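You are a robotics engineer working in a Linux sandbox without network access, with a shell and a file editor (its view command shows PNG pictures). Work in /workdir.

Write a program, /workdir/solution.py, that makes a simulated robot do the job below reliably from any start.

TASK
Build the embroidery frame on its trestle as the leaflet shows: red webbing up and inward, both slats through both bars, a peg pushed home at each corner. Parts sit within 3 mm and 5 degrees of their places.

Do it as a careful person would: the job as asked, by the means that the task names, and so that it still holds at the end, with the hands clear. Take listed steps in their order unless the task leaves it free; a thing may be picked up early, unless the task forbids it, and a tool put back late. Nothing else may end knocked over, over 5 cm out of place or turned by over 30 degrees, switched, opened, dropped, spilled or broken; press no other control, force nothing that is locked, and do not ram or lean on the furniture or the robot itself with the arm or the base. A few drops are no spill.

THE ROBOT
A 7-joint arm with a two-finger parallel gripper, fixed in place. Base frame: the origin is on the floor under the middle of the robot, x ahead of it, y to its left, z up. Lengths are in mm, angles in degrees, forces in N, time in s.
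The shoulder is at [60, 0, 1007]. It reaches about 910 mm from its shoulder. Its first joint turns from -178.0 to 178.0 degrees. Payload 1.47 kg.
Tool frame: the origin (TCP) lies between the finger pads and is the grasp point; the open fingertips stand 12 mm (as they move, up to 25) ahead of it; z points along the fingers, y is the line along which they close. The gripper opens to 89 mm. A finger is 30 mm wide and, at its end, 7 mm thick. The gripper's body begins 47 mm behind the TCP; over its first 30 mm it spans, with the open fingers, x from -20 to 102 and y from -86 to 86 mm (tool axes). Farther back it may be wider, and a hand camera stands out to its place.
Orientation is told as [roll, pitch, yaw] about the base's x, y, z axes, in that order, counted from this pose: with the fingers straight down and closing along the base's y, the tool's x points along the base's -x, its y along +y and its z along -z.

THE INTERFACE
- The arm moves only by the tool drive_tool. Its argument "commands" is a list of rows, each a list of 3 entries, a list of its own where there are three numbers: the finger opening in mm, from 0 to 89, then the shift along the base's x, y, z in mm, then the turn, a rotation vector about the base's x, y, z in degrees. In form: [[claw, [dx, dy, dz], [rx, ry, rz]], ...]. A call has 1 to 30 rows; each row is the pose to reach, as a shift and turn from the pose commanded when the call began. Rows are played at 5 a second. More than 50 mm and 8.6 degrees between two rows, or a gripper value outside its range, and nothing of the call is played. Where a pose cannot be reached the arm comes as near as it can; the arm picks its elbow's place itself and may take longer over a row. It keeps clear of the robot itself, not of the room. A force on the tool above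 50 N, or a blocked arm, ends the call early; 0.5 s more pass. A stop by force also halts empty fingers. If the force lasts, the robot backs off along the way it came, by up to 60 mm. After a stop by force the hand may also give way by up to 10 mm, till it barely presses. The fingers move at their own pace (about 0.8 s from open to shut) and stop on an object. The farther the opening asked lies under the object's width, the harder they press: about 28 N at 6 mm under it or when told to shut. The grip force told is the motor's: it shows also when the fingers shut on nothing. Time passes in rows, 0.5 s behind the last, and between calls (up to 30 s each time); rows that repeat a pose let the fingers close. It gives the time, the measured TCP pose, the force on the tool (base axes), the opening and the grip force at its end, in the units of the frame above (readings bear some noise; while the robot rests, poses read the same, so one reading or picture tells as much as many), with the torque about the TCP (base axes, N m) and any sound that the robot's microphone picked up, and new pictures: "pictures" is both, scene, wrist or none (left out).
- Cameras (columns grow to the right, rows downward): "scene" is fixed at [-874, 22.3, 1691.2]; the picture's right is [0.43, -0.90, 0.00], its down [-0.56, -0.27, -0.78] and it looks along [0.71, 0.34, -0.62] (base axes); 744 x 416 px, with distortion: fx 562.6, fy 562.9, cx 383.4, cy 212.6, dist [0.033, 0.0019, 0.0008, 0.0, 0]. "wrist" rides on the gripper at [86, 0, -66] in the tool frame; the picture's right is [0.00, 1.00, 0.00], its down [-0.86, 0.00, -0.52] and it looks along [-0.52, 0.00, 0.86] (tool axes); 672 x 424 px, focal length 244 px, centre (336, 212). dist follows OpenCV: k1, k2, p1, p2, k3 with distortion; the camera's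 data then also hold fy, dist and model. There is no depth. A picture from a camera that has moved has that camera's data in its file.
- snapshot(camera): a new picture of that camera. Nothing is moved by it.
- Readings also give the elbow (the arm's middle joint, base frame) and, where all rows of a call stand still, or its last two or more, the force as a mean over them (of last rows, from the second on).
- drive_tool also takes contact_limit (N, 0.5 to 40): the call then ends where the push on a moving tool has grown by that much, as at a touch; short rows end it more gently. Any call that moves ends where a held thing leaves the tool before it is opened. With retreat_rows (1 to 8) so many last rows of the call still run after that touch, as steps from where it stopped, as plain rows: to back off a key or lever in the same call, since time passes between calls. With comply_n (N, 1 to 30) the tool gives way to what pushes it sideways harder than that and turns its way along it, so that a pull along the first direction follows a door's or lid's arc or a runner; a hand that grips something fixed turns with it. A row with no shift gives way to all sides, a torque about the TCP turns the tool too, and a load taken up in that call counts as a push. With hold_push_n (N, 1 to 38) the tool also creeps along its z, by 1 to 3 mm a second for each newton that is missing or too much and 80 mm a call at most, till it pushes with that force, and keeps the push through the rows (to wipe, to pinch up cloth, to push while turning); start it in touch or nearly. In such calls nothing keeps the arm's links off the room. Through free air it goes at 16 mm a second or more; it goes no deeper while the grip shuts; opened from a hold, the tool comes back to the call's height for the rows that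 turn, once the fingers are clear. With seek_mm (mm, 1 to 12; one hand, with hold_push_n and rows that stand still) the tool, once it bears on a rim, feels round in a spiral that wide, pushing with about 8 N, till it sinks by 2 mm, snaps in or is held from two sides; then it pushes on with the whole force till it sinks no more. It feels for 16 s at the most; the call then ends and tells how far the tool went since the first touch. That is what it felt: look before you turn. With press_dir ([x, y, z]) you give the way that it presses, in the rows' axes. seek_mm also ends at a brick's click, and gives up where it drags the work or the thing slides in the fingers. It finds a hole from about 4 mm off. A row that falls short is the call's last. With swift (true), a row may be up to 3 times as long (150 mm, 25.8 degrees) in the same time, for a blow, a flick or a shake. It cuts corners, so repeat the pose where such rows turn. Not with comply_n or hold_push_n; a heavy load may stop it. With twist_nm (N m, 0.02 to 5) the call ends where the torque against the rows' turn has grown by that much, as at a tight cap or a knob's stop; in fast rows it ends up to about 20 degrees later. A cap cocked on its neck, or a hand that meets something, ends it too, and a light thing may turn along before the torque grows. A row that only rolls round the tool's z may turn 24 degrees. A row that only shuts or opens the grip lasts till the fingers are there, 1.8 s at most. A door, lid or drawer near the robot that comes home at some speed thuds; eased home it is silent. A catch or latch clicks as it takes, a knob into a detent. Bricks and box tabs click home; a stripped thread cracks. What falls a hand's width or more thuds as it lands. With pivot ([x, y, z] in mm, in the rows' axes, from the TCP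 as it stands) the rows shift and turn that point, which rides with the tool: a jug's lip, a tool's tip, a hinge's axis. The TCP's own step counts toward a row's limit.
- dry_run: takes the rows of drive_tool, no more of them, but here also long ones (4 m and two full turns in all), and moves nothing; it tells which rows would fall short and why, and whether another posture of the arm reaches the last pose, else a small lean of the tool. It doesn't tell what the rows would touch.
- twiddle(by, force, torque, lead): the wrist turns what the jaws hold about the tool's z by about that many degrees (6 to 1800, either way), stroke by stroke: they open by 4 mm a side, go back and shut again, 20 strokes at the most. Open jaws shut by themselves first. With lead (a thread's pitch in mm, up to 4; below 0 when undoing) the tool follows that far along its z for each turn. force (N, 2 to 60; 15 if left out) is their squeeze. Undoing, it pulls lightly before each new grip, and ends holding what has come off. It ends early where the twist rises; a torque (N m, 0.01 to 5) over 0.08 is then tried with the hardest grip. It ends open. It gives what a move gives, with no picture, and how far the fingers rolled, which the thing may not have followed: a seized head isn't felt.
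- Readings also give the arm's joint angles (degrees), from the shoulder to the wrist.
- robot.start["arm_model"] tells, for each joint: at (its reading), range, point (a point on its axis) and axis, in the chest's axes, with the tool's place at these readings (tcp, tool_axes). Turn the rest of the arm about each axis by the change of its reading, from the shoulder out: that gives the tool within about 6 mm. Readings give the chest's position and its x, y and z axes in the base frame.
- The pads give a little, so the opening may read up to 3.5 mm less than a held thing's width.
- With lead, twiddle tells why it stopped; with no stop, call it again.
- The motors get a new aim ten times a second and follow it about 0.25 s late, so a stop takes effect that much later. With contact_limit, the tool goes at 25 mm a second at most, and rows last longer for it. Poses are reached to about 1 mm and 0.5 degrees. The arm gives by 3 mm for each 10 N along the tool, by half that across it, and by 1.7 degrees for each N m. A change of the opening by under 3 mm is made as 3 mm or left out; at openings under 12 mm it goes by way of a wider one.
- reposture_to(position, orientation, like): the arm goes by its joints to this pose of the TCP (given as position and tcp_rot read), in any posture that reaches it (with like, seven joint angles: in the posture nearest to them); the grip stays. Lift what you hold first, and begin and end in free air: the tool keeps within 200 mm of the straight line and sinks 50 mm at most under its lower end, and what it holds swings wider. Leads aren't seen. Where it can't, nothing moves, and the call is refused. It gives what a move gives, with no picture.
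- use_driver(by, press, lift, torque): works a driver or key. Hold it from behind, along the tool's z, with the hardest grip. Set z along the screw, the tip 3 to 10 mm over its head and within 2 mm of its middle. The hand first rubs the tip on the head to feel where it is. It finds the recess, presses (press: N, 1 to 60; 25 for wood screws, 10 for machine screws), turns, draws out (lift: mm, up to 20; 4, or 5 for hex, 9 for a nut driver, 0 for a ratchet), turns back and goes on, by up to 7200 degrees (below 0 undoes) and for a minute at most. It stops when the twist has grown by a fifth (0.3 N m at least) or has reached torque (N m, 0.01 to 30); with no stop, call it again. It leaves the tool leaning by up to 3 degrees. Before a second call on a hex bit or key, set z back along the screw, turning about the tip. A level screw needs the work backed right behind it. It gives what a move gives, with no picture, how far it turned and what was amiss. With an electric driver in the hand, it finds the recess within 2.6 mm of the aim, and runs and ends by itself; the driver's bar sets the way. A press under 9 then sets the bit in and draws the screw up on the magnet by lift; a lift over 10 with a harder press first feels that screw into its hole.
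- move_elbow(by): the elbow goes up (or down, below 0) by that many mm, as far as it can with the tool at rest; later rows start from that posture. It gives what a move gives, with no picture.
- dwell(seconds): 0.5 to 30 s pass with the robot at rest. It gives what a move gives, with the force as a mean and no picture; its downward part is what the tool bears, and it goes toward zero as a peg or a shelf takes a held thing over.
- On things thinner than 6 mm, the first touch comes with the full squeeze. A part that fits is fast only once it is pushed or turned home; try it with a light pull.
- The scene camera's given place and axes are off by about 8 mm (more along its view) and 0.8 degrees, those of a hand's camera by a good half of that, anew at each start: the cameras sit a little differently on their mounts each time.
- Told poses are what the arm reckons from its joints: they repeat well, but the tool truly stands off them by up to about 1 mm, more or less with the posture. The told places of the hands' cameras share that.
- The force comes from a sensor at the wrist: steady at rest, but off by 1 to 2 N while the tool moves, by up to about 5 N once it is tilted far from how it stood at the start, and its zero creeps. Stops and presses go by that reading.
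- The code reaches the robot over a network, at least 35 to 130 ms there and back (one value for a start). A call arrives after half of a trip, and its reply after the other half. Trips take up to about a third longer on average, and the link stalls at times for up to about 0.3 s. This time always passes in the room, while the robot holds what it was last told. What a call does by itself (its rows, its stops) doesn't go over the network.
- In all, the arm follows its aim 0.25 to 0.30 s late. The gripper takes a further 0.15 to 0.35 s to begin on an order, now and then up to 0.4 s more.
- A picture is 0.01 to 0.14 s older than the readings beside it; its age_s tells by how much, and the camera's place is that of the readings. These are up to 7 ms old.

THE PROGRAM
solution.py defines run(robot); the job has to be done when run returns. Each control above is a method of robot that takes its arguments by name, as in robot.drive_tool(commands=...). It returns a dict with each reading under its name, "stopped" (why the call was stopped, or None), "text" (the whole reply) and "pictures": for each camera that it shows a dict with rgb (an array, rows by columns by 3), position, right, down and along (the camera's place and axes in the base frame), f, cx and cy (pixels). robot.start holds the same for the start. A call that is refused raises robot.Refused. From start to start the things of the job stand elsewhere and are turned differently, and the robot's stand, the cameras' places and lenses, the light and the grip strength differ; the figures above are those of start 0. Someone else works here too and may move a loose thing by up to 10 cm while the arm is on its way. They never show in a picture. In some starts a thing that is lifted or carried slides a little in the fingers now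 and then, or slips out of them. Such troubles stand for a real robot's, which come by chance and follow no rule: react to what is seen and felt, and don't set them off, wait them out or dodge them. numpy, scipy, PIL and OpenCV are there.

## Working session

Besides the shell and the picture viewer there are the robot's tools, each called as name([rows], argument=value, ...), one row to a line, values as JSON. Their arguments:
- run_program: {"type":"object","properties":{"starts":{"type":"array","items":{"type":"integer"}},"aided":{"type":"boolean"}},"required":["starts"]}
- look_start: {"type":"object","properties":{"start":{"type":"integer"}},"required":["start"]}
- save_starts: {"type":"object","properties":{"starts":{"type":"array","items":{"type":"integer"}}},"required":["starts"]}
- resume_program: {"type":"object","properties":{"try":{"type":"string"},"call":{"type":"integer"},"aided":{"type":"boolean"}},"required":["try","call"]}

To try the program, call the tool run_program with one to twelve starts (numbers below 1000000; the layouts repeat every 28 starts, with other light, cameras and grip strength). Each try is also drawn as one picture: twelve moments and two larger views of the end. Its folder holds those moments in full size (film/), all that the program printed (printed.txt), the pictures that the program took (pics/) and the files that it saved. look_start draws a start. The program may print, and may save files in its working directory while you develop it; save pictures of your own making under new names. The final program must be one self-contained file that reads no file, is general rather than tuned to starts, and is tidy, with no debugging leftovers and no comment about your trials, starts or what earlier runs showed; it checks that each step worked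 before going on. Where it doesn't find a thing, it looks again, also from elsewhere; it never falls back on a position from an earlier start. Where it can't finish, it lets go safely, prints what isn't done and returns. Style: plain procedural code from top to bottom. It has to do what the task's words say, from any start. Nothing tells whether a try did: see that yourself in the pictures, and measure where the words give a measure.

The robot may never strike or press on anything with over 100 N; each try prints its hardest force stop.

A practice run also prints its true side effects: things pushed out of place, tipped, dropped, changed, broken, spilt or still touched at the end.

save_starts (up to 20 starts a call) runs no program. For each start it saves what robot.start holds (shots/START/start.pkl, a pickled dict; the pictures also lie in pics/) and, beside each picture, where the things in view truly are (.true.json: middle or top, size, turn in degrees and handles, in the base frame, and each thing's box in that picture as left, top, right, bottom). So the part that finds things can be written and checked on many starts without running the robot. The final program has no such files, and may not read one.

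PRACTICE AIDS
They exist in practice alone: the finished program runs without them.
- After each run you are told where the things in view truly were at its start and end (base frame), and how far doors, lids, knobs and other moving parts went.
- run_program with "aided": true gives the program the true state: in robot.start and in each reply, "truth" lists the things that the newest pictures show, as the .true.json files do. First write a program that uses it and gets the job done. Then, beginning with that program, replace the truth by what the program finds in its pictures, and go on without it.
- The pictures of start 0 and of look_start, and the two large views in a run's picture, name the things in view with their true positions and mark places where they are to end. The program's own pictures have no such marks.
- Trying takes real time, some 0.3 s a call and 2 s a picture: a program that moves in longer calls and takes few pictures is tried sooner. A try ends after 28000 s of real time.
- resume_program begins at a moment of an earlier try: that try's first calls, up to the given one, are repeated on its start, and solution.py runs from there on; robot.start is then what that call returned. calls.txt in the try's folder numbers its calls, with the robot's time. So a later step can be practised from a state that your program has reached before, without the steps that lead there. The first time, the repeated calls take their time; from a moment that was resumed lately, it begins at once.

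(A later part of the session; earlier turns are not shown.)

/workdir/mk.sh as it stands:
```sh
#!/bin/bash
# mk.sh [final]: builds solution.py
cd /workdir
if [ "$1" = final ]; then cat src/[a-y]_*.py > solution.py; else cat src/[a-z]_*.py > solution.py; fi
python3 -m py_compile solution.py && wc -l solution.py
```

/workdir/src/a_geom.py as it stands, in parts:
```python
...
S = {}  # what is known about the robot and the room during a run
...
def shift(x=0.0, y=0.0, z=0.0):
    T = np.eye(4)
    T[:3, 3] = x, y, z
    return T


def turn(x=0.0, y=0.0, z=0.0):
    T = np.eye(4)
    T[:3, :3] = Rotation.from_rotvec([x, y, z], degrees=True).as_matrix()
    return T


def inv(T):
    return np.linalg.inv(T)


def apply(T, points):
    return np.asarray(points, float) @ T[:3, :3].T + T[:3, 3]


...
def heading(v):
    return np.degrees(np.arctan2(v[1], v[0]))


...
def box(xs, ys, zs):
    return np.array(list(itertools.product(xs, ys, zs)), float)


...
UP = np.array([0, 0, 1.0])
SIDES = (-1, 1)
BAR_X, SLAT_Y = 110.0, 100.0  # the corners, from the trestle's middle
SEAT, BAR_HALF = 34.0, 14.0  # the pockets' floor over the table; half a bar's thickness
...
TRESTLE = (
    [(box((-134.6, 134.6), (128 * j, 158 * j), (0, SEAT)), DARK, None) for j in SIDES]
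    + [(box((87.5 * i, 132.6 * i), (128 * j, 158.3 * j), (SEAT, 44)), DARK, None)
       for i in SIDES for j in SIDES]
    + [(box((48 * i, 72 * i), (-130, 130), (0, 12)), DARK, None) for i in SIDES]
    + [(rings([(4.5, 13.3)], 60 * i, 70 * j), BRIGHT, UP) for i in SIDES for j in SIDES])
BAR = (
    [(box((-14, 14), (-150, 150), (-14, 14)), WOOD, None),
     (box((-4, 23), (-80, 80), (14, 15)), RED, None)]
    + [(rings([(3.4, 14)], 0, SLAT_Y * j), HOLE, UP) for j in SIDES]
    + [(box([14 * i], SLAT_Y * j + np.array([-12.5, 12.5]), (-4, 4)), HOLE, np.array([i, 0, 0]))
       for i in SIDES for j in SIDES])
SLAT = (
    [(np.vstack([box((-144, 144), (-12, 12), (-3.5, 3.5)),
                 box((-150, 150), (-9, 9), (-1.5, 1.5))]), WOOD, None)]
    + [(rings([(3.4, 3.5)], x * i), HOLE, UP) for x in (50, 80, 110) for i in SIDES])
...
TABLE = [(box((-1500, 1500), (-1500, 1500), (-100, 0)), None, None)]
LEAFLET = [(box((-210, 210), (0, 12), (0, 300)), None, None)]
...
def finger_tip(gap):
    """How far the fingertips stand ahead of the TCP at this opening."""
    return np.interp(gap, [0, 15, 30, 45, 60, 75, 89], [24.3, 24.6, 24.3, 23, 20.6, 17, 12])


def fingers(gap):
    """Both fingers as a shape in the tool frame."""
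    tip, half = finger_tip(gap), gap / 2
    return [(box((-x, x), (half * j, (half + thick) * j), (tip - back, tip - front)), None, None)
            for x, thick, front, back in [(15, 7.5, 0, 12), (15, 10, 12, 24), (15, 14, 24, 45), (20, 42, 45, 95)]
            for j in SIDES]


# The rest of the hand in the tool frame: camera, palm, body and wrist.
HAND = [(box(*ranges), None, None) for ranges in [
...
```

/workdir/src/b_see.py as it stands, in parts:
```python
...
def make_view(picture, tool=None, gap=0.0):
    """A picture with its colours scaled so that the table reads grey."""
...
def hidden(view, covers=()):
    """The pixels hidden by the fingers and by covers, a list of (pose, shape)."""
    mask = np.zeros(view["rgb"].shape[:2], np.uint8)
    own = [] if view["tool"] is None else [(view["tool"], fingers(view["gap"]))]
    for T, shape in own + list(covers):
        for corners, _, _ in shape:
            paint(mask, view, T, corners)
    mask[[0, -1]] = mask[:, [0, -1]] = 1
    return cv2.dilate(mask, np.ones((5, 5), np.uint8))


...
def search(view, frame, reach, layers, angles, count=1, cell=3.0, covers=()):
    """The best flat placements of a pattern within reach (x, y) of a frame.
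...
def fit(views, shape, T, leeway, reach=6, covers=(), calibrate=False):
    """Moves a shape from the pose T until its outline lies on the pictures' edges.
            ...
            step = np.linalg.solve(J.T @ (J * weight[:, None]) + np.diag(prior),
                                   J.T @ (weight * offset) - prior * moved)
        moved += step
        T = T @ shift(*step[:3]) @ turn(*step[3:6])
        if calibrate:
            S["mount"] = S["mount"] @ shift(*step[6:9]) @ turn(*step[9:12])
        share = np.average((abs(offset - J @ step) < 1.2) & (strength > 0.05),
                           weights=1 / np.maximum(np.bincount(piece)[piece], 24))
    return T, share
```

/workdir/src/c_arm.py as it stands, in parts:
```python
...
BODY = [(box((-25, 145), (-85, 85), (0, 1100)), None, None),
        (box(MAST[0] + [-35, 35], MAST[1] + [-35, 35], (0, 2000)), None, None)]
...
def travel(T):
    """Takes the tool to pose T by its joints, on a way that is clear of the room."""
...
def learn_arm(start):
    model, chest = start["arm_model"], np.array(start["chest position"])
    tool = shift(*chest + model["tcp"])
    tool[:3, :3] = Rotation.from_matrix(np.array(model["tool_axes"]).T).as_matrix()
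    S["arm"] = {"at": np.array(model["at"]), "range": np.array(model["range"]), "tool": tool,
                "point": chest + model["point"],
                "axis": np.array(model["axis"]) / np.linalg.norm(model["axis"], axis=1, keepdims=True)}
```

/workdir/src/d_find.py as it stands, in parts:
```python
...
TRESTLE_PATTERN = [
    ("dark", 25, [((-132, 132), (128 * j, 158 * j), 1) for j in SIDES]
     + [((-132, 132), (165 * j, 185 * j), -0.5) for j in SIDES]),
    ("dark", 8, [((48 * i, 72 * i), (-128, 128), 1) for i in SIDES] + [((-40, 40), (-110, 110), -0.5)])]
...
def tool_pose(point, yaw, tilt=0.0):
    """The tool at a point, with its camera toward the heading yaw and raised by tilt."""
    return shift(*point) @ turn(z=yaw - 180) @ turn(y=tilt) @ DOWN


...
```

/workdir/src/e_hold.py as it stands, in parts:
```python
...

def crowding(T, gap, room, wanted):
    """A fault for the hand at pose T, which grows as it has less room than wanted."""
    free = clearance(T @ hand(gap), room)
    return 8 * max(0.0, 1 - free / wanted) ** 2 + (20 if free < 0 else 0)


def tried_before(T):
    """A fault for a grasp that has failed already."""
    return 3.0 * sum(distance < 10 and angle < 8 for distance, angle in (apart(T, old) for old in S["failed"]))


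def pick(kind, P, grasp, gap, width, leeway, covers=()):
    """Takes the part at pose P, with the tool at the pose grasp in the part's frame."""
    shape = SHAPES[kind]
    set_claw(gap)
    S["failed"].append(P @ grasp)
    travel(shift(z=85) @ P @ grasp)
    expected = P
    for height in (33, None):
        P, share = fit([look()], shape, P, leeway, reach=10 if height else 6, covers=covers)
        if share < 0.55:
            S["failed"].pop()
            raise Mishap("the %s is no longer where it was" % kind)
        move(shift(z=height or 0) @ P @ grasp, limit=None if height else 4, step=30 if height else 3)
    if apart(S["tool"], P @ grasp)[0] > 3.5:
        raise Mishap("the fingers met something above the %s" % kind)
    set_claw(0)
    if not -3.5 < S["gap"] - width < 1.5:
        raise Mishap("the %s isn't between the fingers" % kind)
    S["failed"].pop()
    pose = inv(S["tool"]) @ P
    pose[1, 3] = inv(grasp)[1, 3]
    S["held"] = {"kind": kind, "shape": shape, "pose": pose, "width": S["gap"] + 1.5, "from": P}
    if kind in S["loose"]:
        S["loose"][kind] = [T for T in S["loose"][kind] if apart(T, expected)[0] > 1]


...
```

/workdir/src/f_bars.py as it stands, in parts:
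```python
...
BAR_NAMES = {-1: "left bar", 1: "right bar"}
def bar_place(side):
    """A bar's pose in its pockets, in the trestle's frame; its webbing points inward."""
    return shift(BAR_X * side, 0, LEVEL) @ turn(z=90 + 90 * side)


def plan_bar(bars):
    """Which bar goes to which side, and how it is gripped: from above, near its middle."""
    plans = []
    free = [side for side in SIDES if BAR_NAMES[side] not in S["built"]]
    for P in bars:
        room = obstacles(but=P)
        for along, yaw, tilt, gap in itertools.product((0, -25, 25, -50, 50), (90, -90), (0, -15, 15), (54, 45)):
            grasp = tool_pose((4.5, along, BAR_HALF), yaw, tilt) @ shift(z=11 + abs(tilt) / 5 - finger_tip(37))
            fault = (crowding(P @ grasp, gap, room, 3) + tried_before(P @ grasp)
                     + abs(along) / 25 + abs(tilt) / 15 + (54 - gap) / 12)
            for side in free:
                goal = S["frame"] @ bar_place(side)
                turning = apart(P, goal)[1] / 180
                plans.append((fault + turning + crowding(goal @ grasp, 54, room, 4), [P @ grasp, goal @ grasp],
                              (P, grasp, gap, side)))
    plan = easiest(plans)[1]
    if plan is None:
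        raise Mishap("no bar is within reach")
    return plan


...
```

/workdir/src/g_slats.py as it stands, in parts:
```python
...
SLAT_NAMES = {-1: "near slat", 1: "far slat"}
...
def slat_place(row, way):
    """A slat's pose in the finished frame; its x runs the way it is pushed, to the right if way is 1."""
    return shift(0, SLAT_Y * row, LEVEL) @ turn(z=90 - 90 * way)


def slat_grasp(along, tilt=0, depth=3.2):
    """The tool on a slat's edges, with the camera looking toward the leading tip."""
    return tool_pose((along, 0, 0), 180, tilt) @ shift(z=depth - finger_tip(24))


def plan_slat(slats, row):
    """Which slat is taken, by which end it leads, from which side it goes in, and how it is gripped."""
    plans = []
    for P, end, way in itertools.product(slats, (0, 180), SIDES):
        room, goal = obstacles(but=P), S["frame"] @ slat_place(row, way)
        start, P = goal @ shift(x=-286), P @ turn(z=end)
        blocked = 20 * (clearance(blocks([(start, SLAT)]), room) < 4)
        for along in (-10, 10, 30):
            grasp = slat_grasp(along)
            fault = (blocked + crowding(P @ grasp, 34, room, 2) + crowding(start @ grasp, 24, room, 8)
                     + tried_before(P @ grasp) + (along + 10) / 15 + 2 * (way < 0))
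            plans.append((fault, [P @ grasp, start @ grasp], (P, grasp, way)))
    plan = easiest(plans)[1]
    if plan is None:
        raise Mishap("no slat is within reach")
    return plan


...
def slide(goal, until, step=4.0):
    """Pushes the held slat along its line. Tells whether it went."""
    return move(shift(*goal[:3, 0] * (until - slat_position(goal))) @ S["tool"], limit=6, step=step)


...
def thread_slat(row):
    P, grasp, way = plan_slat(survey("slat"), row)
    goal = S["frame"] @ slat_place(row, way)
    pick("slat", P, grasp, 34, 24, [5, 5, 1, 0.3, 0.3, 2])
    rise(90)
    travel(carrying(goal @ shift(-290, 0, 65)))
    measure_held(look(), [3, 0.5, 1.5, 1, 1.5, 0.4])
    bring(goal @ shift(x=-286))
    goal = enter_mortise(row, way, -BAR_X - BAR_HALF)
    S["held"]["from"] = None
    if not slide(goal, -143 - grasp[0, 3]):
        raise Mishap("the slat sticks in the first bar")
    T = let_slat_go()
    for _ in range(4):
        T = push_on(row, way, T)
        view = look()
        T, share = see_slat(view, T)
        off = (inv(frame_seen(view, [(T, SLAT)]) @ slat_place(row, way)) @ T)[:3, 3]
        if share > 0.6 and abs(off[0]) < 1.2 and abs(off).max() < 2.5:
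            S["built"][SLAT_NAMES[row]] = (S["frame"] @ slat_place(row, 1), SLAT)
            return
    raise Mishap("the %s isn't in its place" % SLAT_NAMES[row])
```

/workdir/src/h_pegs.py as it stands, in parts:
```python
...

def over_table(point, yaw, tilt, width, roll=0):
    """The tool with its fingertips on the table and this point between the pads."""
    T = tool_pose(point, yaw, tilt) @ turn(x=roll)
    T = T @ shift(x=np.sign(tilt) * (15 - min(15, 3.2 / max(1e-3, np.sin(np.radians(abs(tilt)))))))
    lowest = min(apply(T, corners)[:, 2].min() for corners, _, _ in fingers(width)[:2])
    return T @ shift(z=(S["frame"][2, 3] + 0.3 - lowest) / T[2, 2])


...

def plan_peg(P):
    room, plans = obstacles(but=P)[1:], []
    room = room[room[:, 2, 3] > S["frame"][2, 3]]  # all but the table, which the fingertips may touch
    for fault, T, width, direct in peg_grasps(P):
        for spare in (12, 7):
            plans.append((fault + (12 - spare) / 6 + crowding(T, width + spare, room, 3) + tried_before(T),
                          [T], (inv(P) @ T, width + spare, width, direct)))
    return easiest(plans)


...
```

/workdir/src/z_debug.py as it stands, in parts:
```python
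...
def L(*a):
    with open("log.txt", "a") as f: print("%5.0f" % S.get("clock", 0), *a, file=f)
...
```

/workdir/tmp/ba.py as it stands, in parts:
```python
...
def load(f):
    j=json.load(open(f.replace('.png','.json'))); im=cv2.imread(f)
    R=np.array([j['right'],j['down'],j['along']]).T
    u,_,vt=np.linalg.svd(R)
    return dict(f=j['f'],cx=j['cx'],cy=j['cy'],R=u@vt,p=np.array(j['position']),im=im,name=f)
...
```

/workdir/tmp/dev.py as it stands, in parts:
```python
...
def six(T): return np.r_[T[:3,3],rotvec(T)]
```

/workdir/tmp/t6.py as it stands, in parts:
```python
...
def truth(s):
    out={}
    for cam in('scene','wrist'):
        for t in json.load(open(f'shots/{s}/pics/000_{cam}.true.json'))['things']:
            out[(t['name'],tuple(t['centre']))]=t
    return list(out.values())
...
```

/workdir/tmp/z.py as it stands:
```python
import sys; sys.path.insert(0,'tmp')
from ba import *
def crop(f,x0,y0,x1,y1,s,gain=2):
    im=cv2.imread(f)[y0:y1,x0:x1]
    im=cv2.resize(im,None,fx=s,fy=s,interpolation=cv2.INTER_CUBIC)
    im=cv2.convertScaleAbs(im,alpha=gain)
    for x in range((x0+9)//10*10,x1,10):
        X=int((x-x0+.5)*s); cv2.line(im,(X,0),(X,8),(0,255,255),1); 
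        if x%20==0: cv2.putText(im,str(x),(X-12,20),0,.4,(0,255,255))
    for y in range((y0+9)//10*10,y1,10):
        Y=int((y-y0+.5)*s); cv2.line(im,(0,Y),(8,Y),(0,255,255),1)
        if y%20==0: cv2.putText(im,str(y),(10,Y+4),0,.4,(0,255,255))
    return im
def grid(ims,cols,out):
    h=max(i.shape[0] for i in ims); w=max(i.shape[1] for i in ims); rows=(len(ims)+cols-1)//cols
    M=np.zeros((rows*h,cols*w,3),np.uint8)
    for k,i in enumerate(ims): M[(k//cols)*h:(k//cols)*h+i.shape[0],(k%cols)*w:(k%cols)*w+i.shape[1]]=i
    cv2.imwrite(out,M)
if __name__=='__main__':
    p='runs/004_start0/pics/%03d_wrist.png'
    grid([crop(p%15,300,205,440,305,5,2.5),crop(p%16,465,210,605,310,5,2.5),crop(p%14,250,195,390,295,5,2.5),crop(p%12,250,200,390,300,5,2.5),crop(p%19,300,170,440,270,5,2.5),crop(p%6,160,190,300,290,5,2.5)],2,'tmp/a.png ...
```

```bash
cd /workdir && cat > tmp/lay.py <<'EOF'
# offline layouts from the truth of shots/0..19 -> tmp/layouts.pkl
__name__='x'
exec(open('/workdir/tmp/t6.py').read())
out={}
for s in range(20):
    st=pickle.load(open(f'shots/{s}/start.pkl','rb'))
    v=make_view(st['pictures']['scene'])
    sc,T=search(v,shift(250,450,740),(350,300),TRESTLE_PATTERN,[0,-45],cell=4)[0]
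    th=truth(s); L={'bar':[],'slat':[],'peg':[],'block':[]}; leaf=None; rest=None
    for t in th:
        P=shift(*t['centre'])@turn(z=t['yaw'])
        if t['name']=='frame bar': L['bar'].append(P@shift(-4.5,0,-1))
        if t['name']=='frame slat': L['slat'].append(P@shift(z=.5))
        if t['name']=='corner peg block': L['block'].append(P)
        if t['name']=='corner peg':
            P=P@turn(x=t['tilt'])@shift(z=17)
            if t['tilt']>45: P[2,3]=747.5
            L['peg'].append(P)
        if t['name']=='leaflet': leaf=P@shift(0,-66,740-t['centre'][2])@turn(x=-26)
    out[s]=dict(frame=T,loose=L,leaflet=leaf,start={k:x for k,x in st.items() if k!='pictures'},lens=None)
    print(s,'%.2f'%sc,six(T)[[0,1,5]].round(0),{k:len(x) for k,x in L.items()},None if leaf is None else six(inv(T)@leaf)[[0,1,5]].round(0), 'r far-left start %.0f'%np.linalg.norm(apply(T,[-296,100,0])[:2]-[60,0]),'slats r',[int(np.hypot(P[0,3]-60,P[1,3])) for P in L['slat']],'bars r',[int(np.hypot(P[0,3]-60,P[1,3])) for P in L['bar']])
pickle.dump(out,open('tmp/layouts.pkl','wb'))
EOF
python3 tmp/lay.py
```

```text
0 0.98 [  6. 550.   0.] {'bar': 2, 'slat': 2, 'peg': 4, 'block': 1} None r far-left start 738 slats r [622, 570] bars r [543, 667]
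1 0.87 [102. 478.   0.] {'bar': 2, 'slat': 2, 'peg': 4, 'block': 1} None r far-left start 631 slats r [574, 530] bars r [565, 625]
2 0.88 [398. 446. -45.] {'bar': 2, 'slat': 2, 'peg': 4, 'block': 1} None r far-left start 753 slats r [632, 610] bars r [578, 614]
3 0.93 [ 26. 586.   0.] {'bar': 2, 'slat': 2, 'peg': 4, 'block': 1} None r far-left start 761 slats r [631, 616] bars r [604, 635]
4 0.98 [374. 446. -45.] {'bar': 2, 'slat': 2, 'peg': 4, 'block': 0} None r far-left start 747 slats r [644, 626] bars r [595, 576]
5 0.79 [366. 462. -45.] {'bar': 2, 'slat': 2, 'peg': 4, 'block': 1} None r far-left start 761 slats r [736, 687] bars r [609, 576]
6 0.92 [462. 314. -45.] {'bar': 2, 'slat': 2, 'peg': 3, 'block': 0} None r far-left start 650 slats r [534, 489] bars r [539, 600]
7 0.98 [ 90. 430.   0.] {'bar': 2, 'slat': 2, 'peg': 4, 'block': 0} [-71. 295.  -1.] r far-left start 593 slats r [547, 542] bars r [529, 539]
8 0.97 [338. 410. -45.] {'bar': 2, 'slat': 2, 'peg': 4, 'block': 0} None r far-left start 704 slats r [645, 607] bars r [534, 569]
9 0.97 [374. 438. -45.] {'bar': 2, 'slat': 2, 'peg': 4, 'block': 0} None r far-left start 739 slats r [669, 639] bars r [596, 586]
10 0.98 [114. 474.   0.] {'bar': 2, 'slat': 2, 'peg': 4, 'block': 1} None r far-left start 623 slats r [561, 524] bars r [580, 584]
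11 0.91 [ 74. 530.   0.] {'bar': 2, 'slat': 2, 'peg': 4, 'block': 0} None r far-left start 690 slats r [571, 560] bars r [580, 640]
12 0.96 [ -2. 586.   0.] {'bar': 2, 'slat': 2, 'peg': 4, 'block': 0} None r far-left start 774 slats r [662, 639] bars r [599, 627]
13 0.97 [-18. 486.   0.] {'bar': 2, 'slat': 2, 'peg': 4, 'block': 0} None r far-left start 695 slats r [617, 577] bars r [596, 597]
14 0.98 [114. 522.   0.] {'bar': 2, 'slat': 2, 'peg': 4, 'block': 0} None r far-left start 667 slats r [575, 555] bars r [590, 592]
15 0.97 [374. 422. -45.] {'bar': 2, 'slat': 2, 'peg': 4, 'block': 0} None r far-left start 724 slats r [669, 653] bars r [617, 571]
16 0.87 [362. 470. -45.] {'bar': 2, 'slat': 2, 'peg': 4, 'block': 1} None r far-left start 768 slats r [712, 667] bars r [552, 573]
17 0.99 [390. 494. -45.] {'bar': 2, 'slat': 2, 'peg': 4, 'block': 1} None r far-left start 797 slats r [675, 628] bars r [657, 674]
18 0.90 [318. 434. -45.] {'bar': 2, 'slat': 2, 'peg': 4, 'block': 1} [ 89. 272.  12.] r far-left start 724 slats r [677, 627] bars r [477, 523]
19 0.96 [370. 466. -45.] {'bar': 2, 'slat': 2, 'peg': 4, 'block': 1} [ 96. 259.  12.] r far-left start 765 slats r [638, 611] bars r [549, 568]
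```

```bash
cd /workdir && python3 tmp/show.py 013_start2 1.5 19 20; grep -h "fit slat" runs/013_start2/log.txt | awk '{print $1,$4,$6}' | tr '\n' ';'; grep -o '"slat rest"[^}]*' shots/7/pics/*.true.json | head -1
```

```text
110 [18] 0.82;112 [19] 0.83;121 [20] 0.47;142 [22] 0.83;144 [23] 0.95;152 [24] 0.90;155 [25] 0.96;174 [26] 0.94;176 [27] 0.98;180 [28] 0.79;186 [29] 0.73;194 [30] 1.00;198 [31] 0.95;209 [33] 0.86;211 [34] 0.94;221 [35] 0.51;224 [36] 0.94;241 [37] 0.81;243 [38] 0.96;248 [39] 0.89;253 [40] 0.84;262 [41] 0.87;266 [42] 0.99;shots/7/pics/000_scene.true.json:"slat rest", "centre": [-203.0, 476.0, 746.0], "size": [120.0, 172.0, 12.0], "yaw": 24.0, "tilt": 0, "foot_top_z": [740.0, 752.0], "box": [300, 101, 362, 144]
```

View /workdir/tmp/a.png

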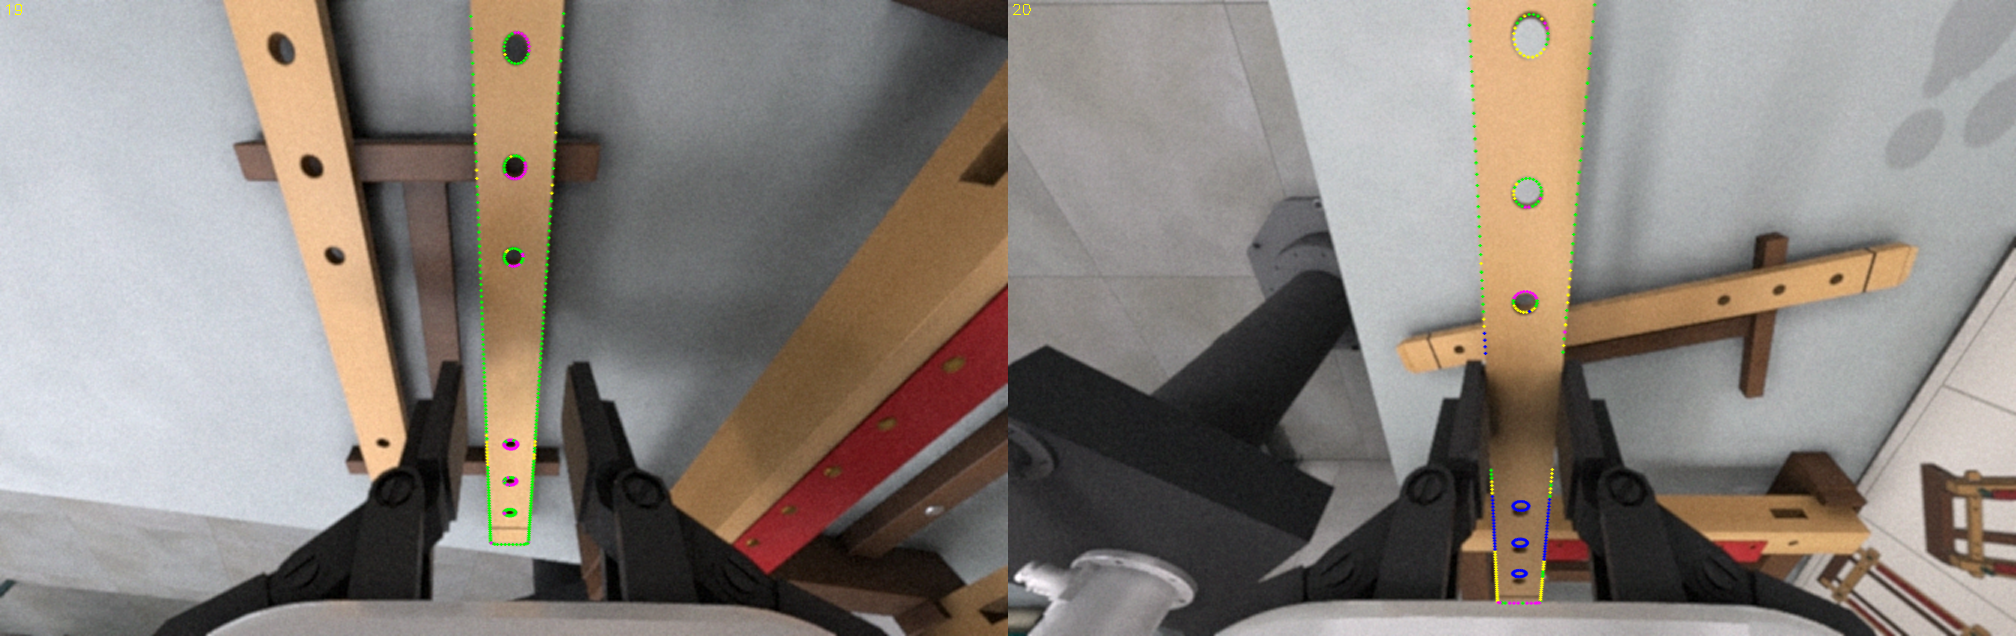

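```bash
cd /workdir && python3 - <<'EOF'
def rep(f,a,b):
    s=open(f).read(); assert a in s,(f,a); open(f,'w').write(s.replace(a,b))
rep('src/a_geom.py','''# The rest of the hand in the tool frame''','''PALM = [(box((-20, 38), (-32, 32), (-70, -46)), None, None)]  # as far as it shows in the hand's pictures
# The rest of the hand in the tool frame''')
rep('src/b_see.py','''[(view["tool"], fingers(view["gap"]))]''','''[(view["tool"], fingers(view["gap"]) + PALM)]''')
rep('src/b_see.py','''"""The pixels hidden by the fingers and''','''"""The pixels hidden by the hand and''')
rep('src/g_slats.py','''    return tool_pose((along, 0, 0), 180, tilt) @ shift(z=depth - finger_tip(24))''',
'''    T = tool_pose((along, 0, 0), 180, tilt) @ shift(x=15 * np.sign(tilt) * min(1, abs(tilt) / 25))
    return T @ shift(z=(-depth - apply(T, fingers(24)[0][0])[:, 2].min()) / T[2, 2])''')
rep('src/g_slats.py','''        for along in (-10, 10, 30):
            grasp = slat_grasp(along)
            fault = (blocked + crowding(P @ grasp, 34, room, 2) + crowding(start @ grasp, 24, room, 8)
                     + tried_before(P @ grasp) + (along + 10) / 15 + 2 * (way < 0))
            plans.append((fault, [P @ grasp, start @ grasp], (P, grasp, way)))''',
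'''        for along, tilt in itertools.product((-10, 10, 30), (0, 10, 20, -10, -20)):
            grasp = slat_grasp(along, tilt)
            fault = (blocked + crowding(P @ grasp, 34, room, 2) + crowding(start @ grasp, 24, room, 8)
                     + tried_before(P @ grasp) + (along + 10) / 15 + abs(tilt) / 7 + (way < 0))
            poses = [shift(z=HOVER) @ P @ grasp, start @ shift(-4, 0, 65) @ grasp]
            plans.append((fault, poses, (P, grasp, way)))''')
rep('src/g_slats.py','''    if not slide(goal, -143 - grasp[0, 3]):''','''    front = max(apply(inv(S["held"]["pose"]), corners)[:, 0].max() for corners, _, _ in fingers(24)[:4])
    if not slide(goal, -BAR_X - BAR_HALF - 4 - front):''')
rep('src/e_hold.py','''def crowding(''','''HOVER = 85.0  # how high over a grasp the hand comes and goes


def crowding(''')
rep('src/e_hold.py','''travel(shift(z=85) @ P @ grasp)''','''travel(shift(z=HOVER) @ P @ grasp)''')
EOF
cat > tmp/plan.py <<'EOF'
__name__='x'
exec(open('/workdir/tmp/dev.py').read())
LAY=pickle.load(open('tmp/layouts.pkl','rb'))
def setup(s):
    L=LAY[s]; T=L['frame']
    S.update(held=None,built={},failed=[],loose={k:list(x) for k,x in L['loose'].items()},frame=T,gap=89)
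    learn_arm(L['start'])
    S['fixed']=[(np.eye(4),BODY),(T,TABLE),(T,TRESTLE),(L['leaflet'] if L['leaflet'] is not None else T@shift(0,230)@turn(x=-26),LEAFLET)]
_e=easiest; last=[0]
def easiest(p):
    r=_e(p); last[0]=r[0]; return r
def built_bars():
    for sd in SIDES: S['built'][BAR_NAMES[sd]]=(S['frame']@bar_place(sd),BAR)
    S['loose']['bar']=[]
if sys.argv[1:]==['slat']:
  for s in range(20):
    setup(s); built_bars(); o=[]; t=time.time()
    for row in SIDES:
        P,g,way=plan_slat(S['loose']['slat'],row)
        S['loose']['slat']=[T for T in S['loose']['slat'] if np.linalg.norm(T[:3,3]-P[:3,3])>1]
        S['built'][SLAT_NAMES[row]]=(S['frame']@slat_place(row,1),SLAT)
        o.append('%.1f way %d x %.0f tilt %.0f'%(last[0],way,g[0,3],np.degrees(np.arcsin(-g[0,2]))))
    print(s,' | '.join(o),'%.1fs'%(time.time()-t))
EOF
python3 tmp/plan.py slat
```

```text
0 1.0 way 1 x -10 tilt -0 | 4.1 way -1 x -10 tilt -0 0.7s
1 1.2 way -1 x -10 tilt -0 | 0.5 way 1 x -10 tilt -0 0.5s
2 0.0 way 1 x -10 tilt -0 | 3.4 way -1 x -10 tilt -0 0.6s
3 0.7 way 1 x -10 tilt -0 | 9.7 way -1 x 6 tilt 20 0.7s
4 0.0 way 1 x -10 tilt -0 | 2.0 way -1 x -10 tilt -0 0.4s
5 1.2 way 1 x -10 tilt -0 | 6.2 way -1 x -14 tilt 20 0.5s
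6 0.0 way 1 x -10 tilt -0 | 0.2 way 1 x -10 tilt -0 0.3s
7 1.2 way -1 x -10 tilt -0 | 0.9 way 1 x -10 tilt -0 0.4s
8 0.0 way 1 x -10 tilt -0 | 1.0 way -1 x -10 tilt -0 0.4s
9 0.1 way 1 x -10 tilt -0 | 6.3 way 1 x -14 tilt 20 0.7s
10 1.2 way -1 x -10 tilt -0 | 0.3 way 1 x -10 tilt -0 0.4s
11 1.1 way 1 x -10 tilt -0 | 127.5 way 1 x -10 tilt -0 0.4s
12 0.9 way 1 x -10 tilt -0 | 7.9 way -1 x -14 tilt 20 0.7s
13 1.3 way -1 x -10 tilt -0 | 1.5 way -1 x -10 tilt -0 0.4s
14 1.2 way -1 x -10 tilt -0 | 1.1 way 1 x -10 tilt -0 0.3s
15 0.4 way 1 x -10 tilt -0 | 2.0 way -1 x -10 tilt -0 0.4s
16 0.4 way 1 x -10 tilt -0 | 4.4 way -1 x -14 tilt 20 0.5s
17 0.7 way 1 x -10 tilt -0 | 8.1 way -1 x 26 tilt 20 0.3s
18 0.0 way 1 x -10 tilt -0 | 4.0 way 1 x -14 tilt 20 0.6s
19 0.0 way 1 x -10 tilt -0 | 5.0 way -1 x 30 tilt -0 0.3s
```

```bash
cd /workdir && cat >> tmp/plan.py <<'EOF'
if sys.argv[1:]==['peg']:
  for s in range(20):
    setup(s); built_bars(); o=[]; t=time.time()
    for row in SIDES: S['built'][SLAT_NAMES[row]]=(S['frame']@slat_place(row,1),SLAT)
    S['loose']['slat']=[]
    for P in S['loose']['peg']:
        f,p=plan_peg(P)
        o.append('%5.1f w%-2d %s t%2.0f r%.0f'%(f,p[2],'D' if p[3] else '-',np.degrees(np.arccos(-(P@p[0])[2,2])),np.hypot(P[0,3]-60,P[1,3])) if p else 'NONE')
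    print('%2d'%s,' | '.join(o),'%.1fs'%(time.time()-t))
EOF
python3 tmp/plan.py peg
```

```text
 0   0.2 w15 D t18 r561 |  64.6 w50 - t 0 r523 |   0.9 w15 D t25 r732 |   5.9 w6  - t12 r588 0.5s
 1   2.2 w15 D t10 r642 |   0.2 w15 D t18 r668 |   0.2 w15 D t18 r688 | 649.3 w50 - t36 r808 0.5s
 2   0.2 w15 D t18 r516 |   5.0 w50 - t 0 r638 |   5.5 w15 - t36 r763 |   5.2 w15 - t30 r771 0.4s
 3   4.7 w15 - t20 r724 |  58.9 w50 - t 0 r659 |   6.5 w50 - t12 r723 |   5.4 w15 - t36 r816 0.3s
 4   2.3 w15 D t10 r654 |   0.3 w15 D t18 r580 |   4.4 w15 - t12 r685 |   5.9 w50 - t22 r765 0.3s
 5   3.1 w15 D t10 r523 |   0.0 w15 D t 0 r533 |   4.3 w15 - tnan r669 |   3.3 w15 D t25 r800 0.4s
 6   0.2 w15 D t18 r615 |   0.2 w15 D t18 r553 |   6.1 w50 - t30 r785 0.2s
 7   0.8 w15 D t18 r608 |   0.0 w15 D t 0 r612 |   0.2 w15 D t18 r607 |   0.2 w15 D t18 r655 0.4s
 8   0.2 w15 D t18 r537 |   4.0 w15 D t10 r663 |   0.3 w15 D t18 r612 |   5.6 w50 - t12 r723 0.3s
 9   0.3 w15 D t18 r576 |   0.3 w15 D t18 r705 |   0.8 w15 D t15 r699 |   6.5 w50 - t36 r817 0.5s
10   0.3 w15 D t18 r431 |   4.7 w15 - t20 r715 |  54.6 w6  - t22 r617 |   5.0 w15 - t30 r781 0.3s
11   0.5 w15 D t18 r597 |   4.4 w15 - t12 r687 |   6.5 w50 - t36 r799 |   0.4 w15 D t18 r717 0.3s
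12   0.2 w15 D t18 r529 |   1.5 w15 D t10 r633 |   4.4 w15 - t12 r694 |   5.2 w15 - t30 r763 0.3s
13   0.5 w15 D t18 r506 |   1.0 w15 D t10 r631 |   0.0 w15 D t 0 r600 |   5.5 w50 - t12 r719 0.5s
14   0.3 w15 D t18 r644 |   1.2 w15 D t10 r629 |   0.5 w15 D t25 r755 |   7.0 w6  - t36 r830 0.3s
15   0.2 w15 D t18 r532 |   0.2 w15 D t18 r618 |   2.0 w15 D t25 r759 |   5.3 w15 - t36 r772 0.3s
16   0.3 w15 D t18 r448 |   5.0 w50 - t 0 r574 |   0.0 w15 D t 0 r628 |   3.5 w15 D t10 r678 0.5s
17   0.4 w15 D t18 r562 |   1.5 w15 D t10 r507 |   0.4 w15 D t18 r660 |   6.5 w50 - t36 r798 0.3s
18   0.2 w15 D t18 r540 |   0.0 w15 D t 0 r607 |   0.1 w15 D t 0 r649 |   0.3 w15 D t18 r476 0.5s
19   1.3 w15 D t10 r627 |   1.7 w15 D t18 r410 |  92.7 w15 - t 0 r582 |   6.0 w50 - t30 r771 0.3s/workdir/tmp/plan.py:31: RuntimeWarning: invalid value encountered in arccos
  o.append('%5.1f w%-2d %s t%2.0f r%.0f'%(f,p[2],'D' if p[3] else '-',np.degrees(np.arccos(-(P@p[0])[2,2])),np.hypot(P[0,3]-60,P[1,3])) if p else 'NONE')
```

```bash
cd /workdir && cat >> tmp/plan.py <<'EOF'
if sys.argv[1:]==['near']:
  for s in range(20):
    setup(s)
    for B in S['loose']['block']:
        for P in S['loose']['peg']:
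            h=apply(inv(B)@P,[0,0,0]); p=apply(inv(B)@P,[0,0,-42])
            d=lambda q:np.hypot(max(0,abs(q[0])-25),max(0,abs(q[1])-90))
            if min(d(h),d(p))<30 and P[2,2]<.7: print(s,'head',h[:2].round(0),'point',p[:2].round(0),'r %.0f'%np.hypot(P[0,3]-60,P[1,3]),'shoulder dir in block frame %.0f'%heading(apply(inv(B),[60,0,0])-h))
EOF
python3 tmp/plan.py near
```

```text
0 head [  41. -106.] point [  64. -141.] r 561 shoulder dir in block frame -130
0 head [ -31. -100.] point [-36. -58.] r 523 shoulder dir in block frame -124
0 head [-35. -21.] point [-63. -53.] r 588 shoulder dir in block frame -119
1 head [ 72. -73.] point [  47. -107.] r 642 shoulder dir in block frame -140
2 head [-47.  47.] point [-50.   5.] r 638 shoulder dir in block frame -112
3 head [ 44. -37.] point [ 39. -79.] r 659 shoulder dir in block frame -124
3 head [-42.  82.] point [-44.  40.] r 723 shoulder dir in block frame -113
10 head [-39.   0.] point [-46.  42.] r 617 shoulder dir in block frame -128
16 head [ 49. -70.] point [  55. -111.] r 574 shoulder dir in block frame -126
17 head [ -39. -152.] point [ -13. -119.] r 507 shoulder dir in block frame -119
19 head [-43. -16.] point [-35. -57.] r 582 shoulder dir in block frame -115
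```

```bash
cd /workdir && cat > tmp/rep.py <<'EOF'
def rep(f,a,b):
    f='/workdir/src/'+f
    s=open(f).read(); assert s.count(a)==1,(f,s.count(a),a); open(f,'w').write(s.replace(a,b))
def cut(f,a,b,new):
    f='/workdir/src/'+f
    s=open(f).read(); i=s.index(a); j=s.index(b,i+1) if b else len(s); open(f,'w').write(s[:i]+new+s[j:])
EOF
python3 - <<'EOF'
exec(open('/workdir/tmp/rep.py').read())
cut('h_pegs.py','def over_table','def plan_peg','''def over_table(point, yaw, tilt, width, aside=0.0):
    """The tool with its fingertips on the table and this point between the pads, near their low corner."""
    low_corner = np.sign(tilt) * max(0, 15 - 3.2 / max(1e-3, np.sin(np.radians(abs(tilt)))))
    T = tool_pose(point, yaw, tilt) @ shift(x=low_corner + aside)
    lowest = apply(T, fingers(width)[0][0])[:, 2].min()
    return T @ shift(z=(S["frame"][2, 3] + 0.3 - lowest) / T[2, 2])


def peg_grasps(P):
    """Ways to grip a peg: (fault, tool pose, width, whether the peg can go straight to its hole).

    A lying peg is gripped across its head, from end to end or across its shaft.
    """
    if P[2, 2] > 0.7:
        return [(abs(tilt) / 20, tool_pose(P[:3, 3], yaw, tilt) @ shift(z=6 - finger_tip(15)), 15, True)
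                for yaw in range(0, 360, 30) for tilt in (0, 15, 28)]
    back, (head, middle, shaft) = heading(P[:3, 2]), apply(P, np.outer([0, -17, -26], UP))
    grasps = [(abs(tilt + 20) / 10, over_table(head, back, tilt, 15), 15, True) for tilt in (-25, -18, -10)]
    for yaw in (back, back + 180):
        for tilt in (-20, 0, 12, 22, 30, 36):
            fault = 4 + abs(tilt) / 30
            grasps += [(fault, over_table(head, yaw, tilt, 15), 15, False),
                       (fault + 1, over_table(middle, yaw + 90, tilt, 50), 50, False),
                       (fault + 1.5, over_table(shaft, yaw, tilt, 6), 6, False)]
        for (skew, aside), side in itertools.product(((0, 9.5), (10, 7), (-10, 7)), SIDES):
            grasps += [(5.5 + abs(skew) / 10, over_table(middle, yaw + 90 + skew, 0, 50, aside * side), 50, False)]
    return grasps


''')
rep('h_pegs.py','[T], (inv(P) @ T, width + spare','[T, shift(z=HOVER) @ T], (inv(P) @ T, width + spare')
rep('g_slats.py','+ (way < 0))','+ 1.5 * (way < 0))')
rep('f_bars.py','[P @ grasp, goal @ grasp],','[shift(z=HOVER) @ P @ grasp, goal @ grasp],')
rep('b_see.py','''    return T, share
''','''    return T, share


def best_fit(views, shape, poses, leeway, enough=0.85, **options):
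    """The best of the fits that begin at these poses; the first that matches well enough ends the search."""
    best = poses[0], 0.0
    for T in poses:
        best = max(best, fit(views, shape, T, leeway, **options), key=lambda result: result[1])
        if best[1] > enough:
            break
    return best
''')
EOF
python3 tmp/plan.py peg 2>/dev/null | awk '{for(i=2;i<=NF;i++) if ($i ~ /^[0-9.]+$/ && $i>6.6) {print; break}}'; ./mk.sh
```

```text
 0   0.2 w15 D t18 r561 |  41.7 w50 - tnan r523 |   1.4 w15 D t25 r732 |   5.9 w6  - t12 r588 0.4s
 1   4.0 w15 D t10 r642 |   0.2 w15 D t18 r668 |   0.2 w15 D t18 r688 | 652.0 w50 - t36 r808 0.4s
 3   4.8 w15 - t20 r724 |   6.3 w50 - t 0 r659 |   8.2 w50 - t12 r723 |   5.7 w15 - t36 r816 0.6s
 9   0.6 w15 D t18 r576 |   0.4 w15 D t18 r705 |   0.8 w15 D t15 r699 |   6.7 w50 - t36 r817 0.7s
11   0.8 w15 D t18 r597 |   4.5 w15 - t12 r687 |   6.9 w50 - t36 r799 |   0.6 w15 D t25 r717 0.4s
14   0.6 w15 D t18 r644 |   1.7 w15 D t10 r629 |   0.6 w15 D t25 r755 |   7.3 w6  - t36 r830 0.5s
17   0.4 w15 D t18 r562 |   2.4 w15 D t10 r507 |   0.8 w15 D t18 r660 |   6.9 w50 - t36 r798 0.5s
1291 solution.py
```

```bash
cd /workdir && python3 - <<'EOF'
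exec(open('/workdir/tmp/rep.py').read())
rep('h_pegs.py','''        for (skew, aside), side in itertools.product(((0, 9.5), (10, 7), (-10, 7)), SIDES):
            grasps += [(5.5 + abs(skew) / 10, over_table(middle, yaw + 90 + skew, 0, 50, aside * side), 50, False)]
''','''        for side in SIDES:
            grasps += [(4.5, over_table(head, yaw, 0, 15, 11 * side), 15, False)]
            grasps += [(5.5 + abs(skew) / 10, over_table(middle, yaw + 90 + skew, 0, 50, aside * side), 50, False)
                       for skew, aside in ((0, 9.5), (10, 7), (-10, 7))]
''')
EOF
python3 tmp/plan.py peg 2>/dev/null | head -1; ./mk.sh
```

```text
 0   0.2 w15 D t18 r561 |   4.5 w15 - t 0 r523 |   1.4 w15 D t25 r732 |   5.9 w6  - t12 r588 0.5s
1293 solution.py
```

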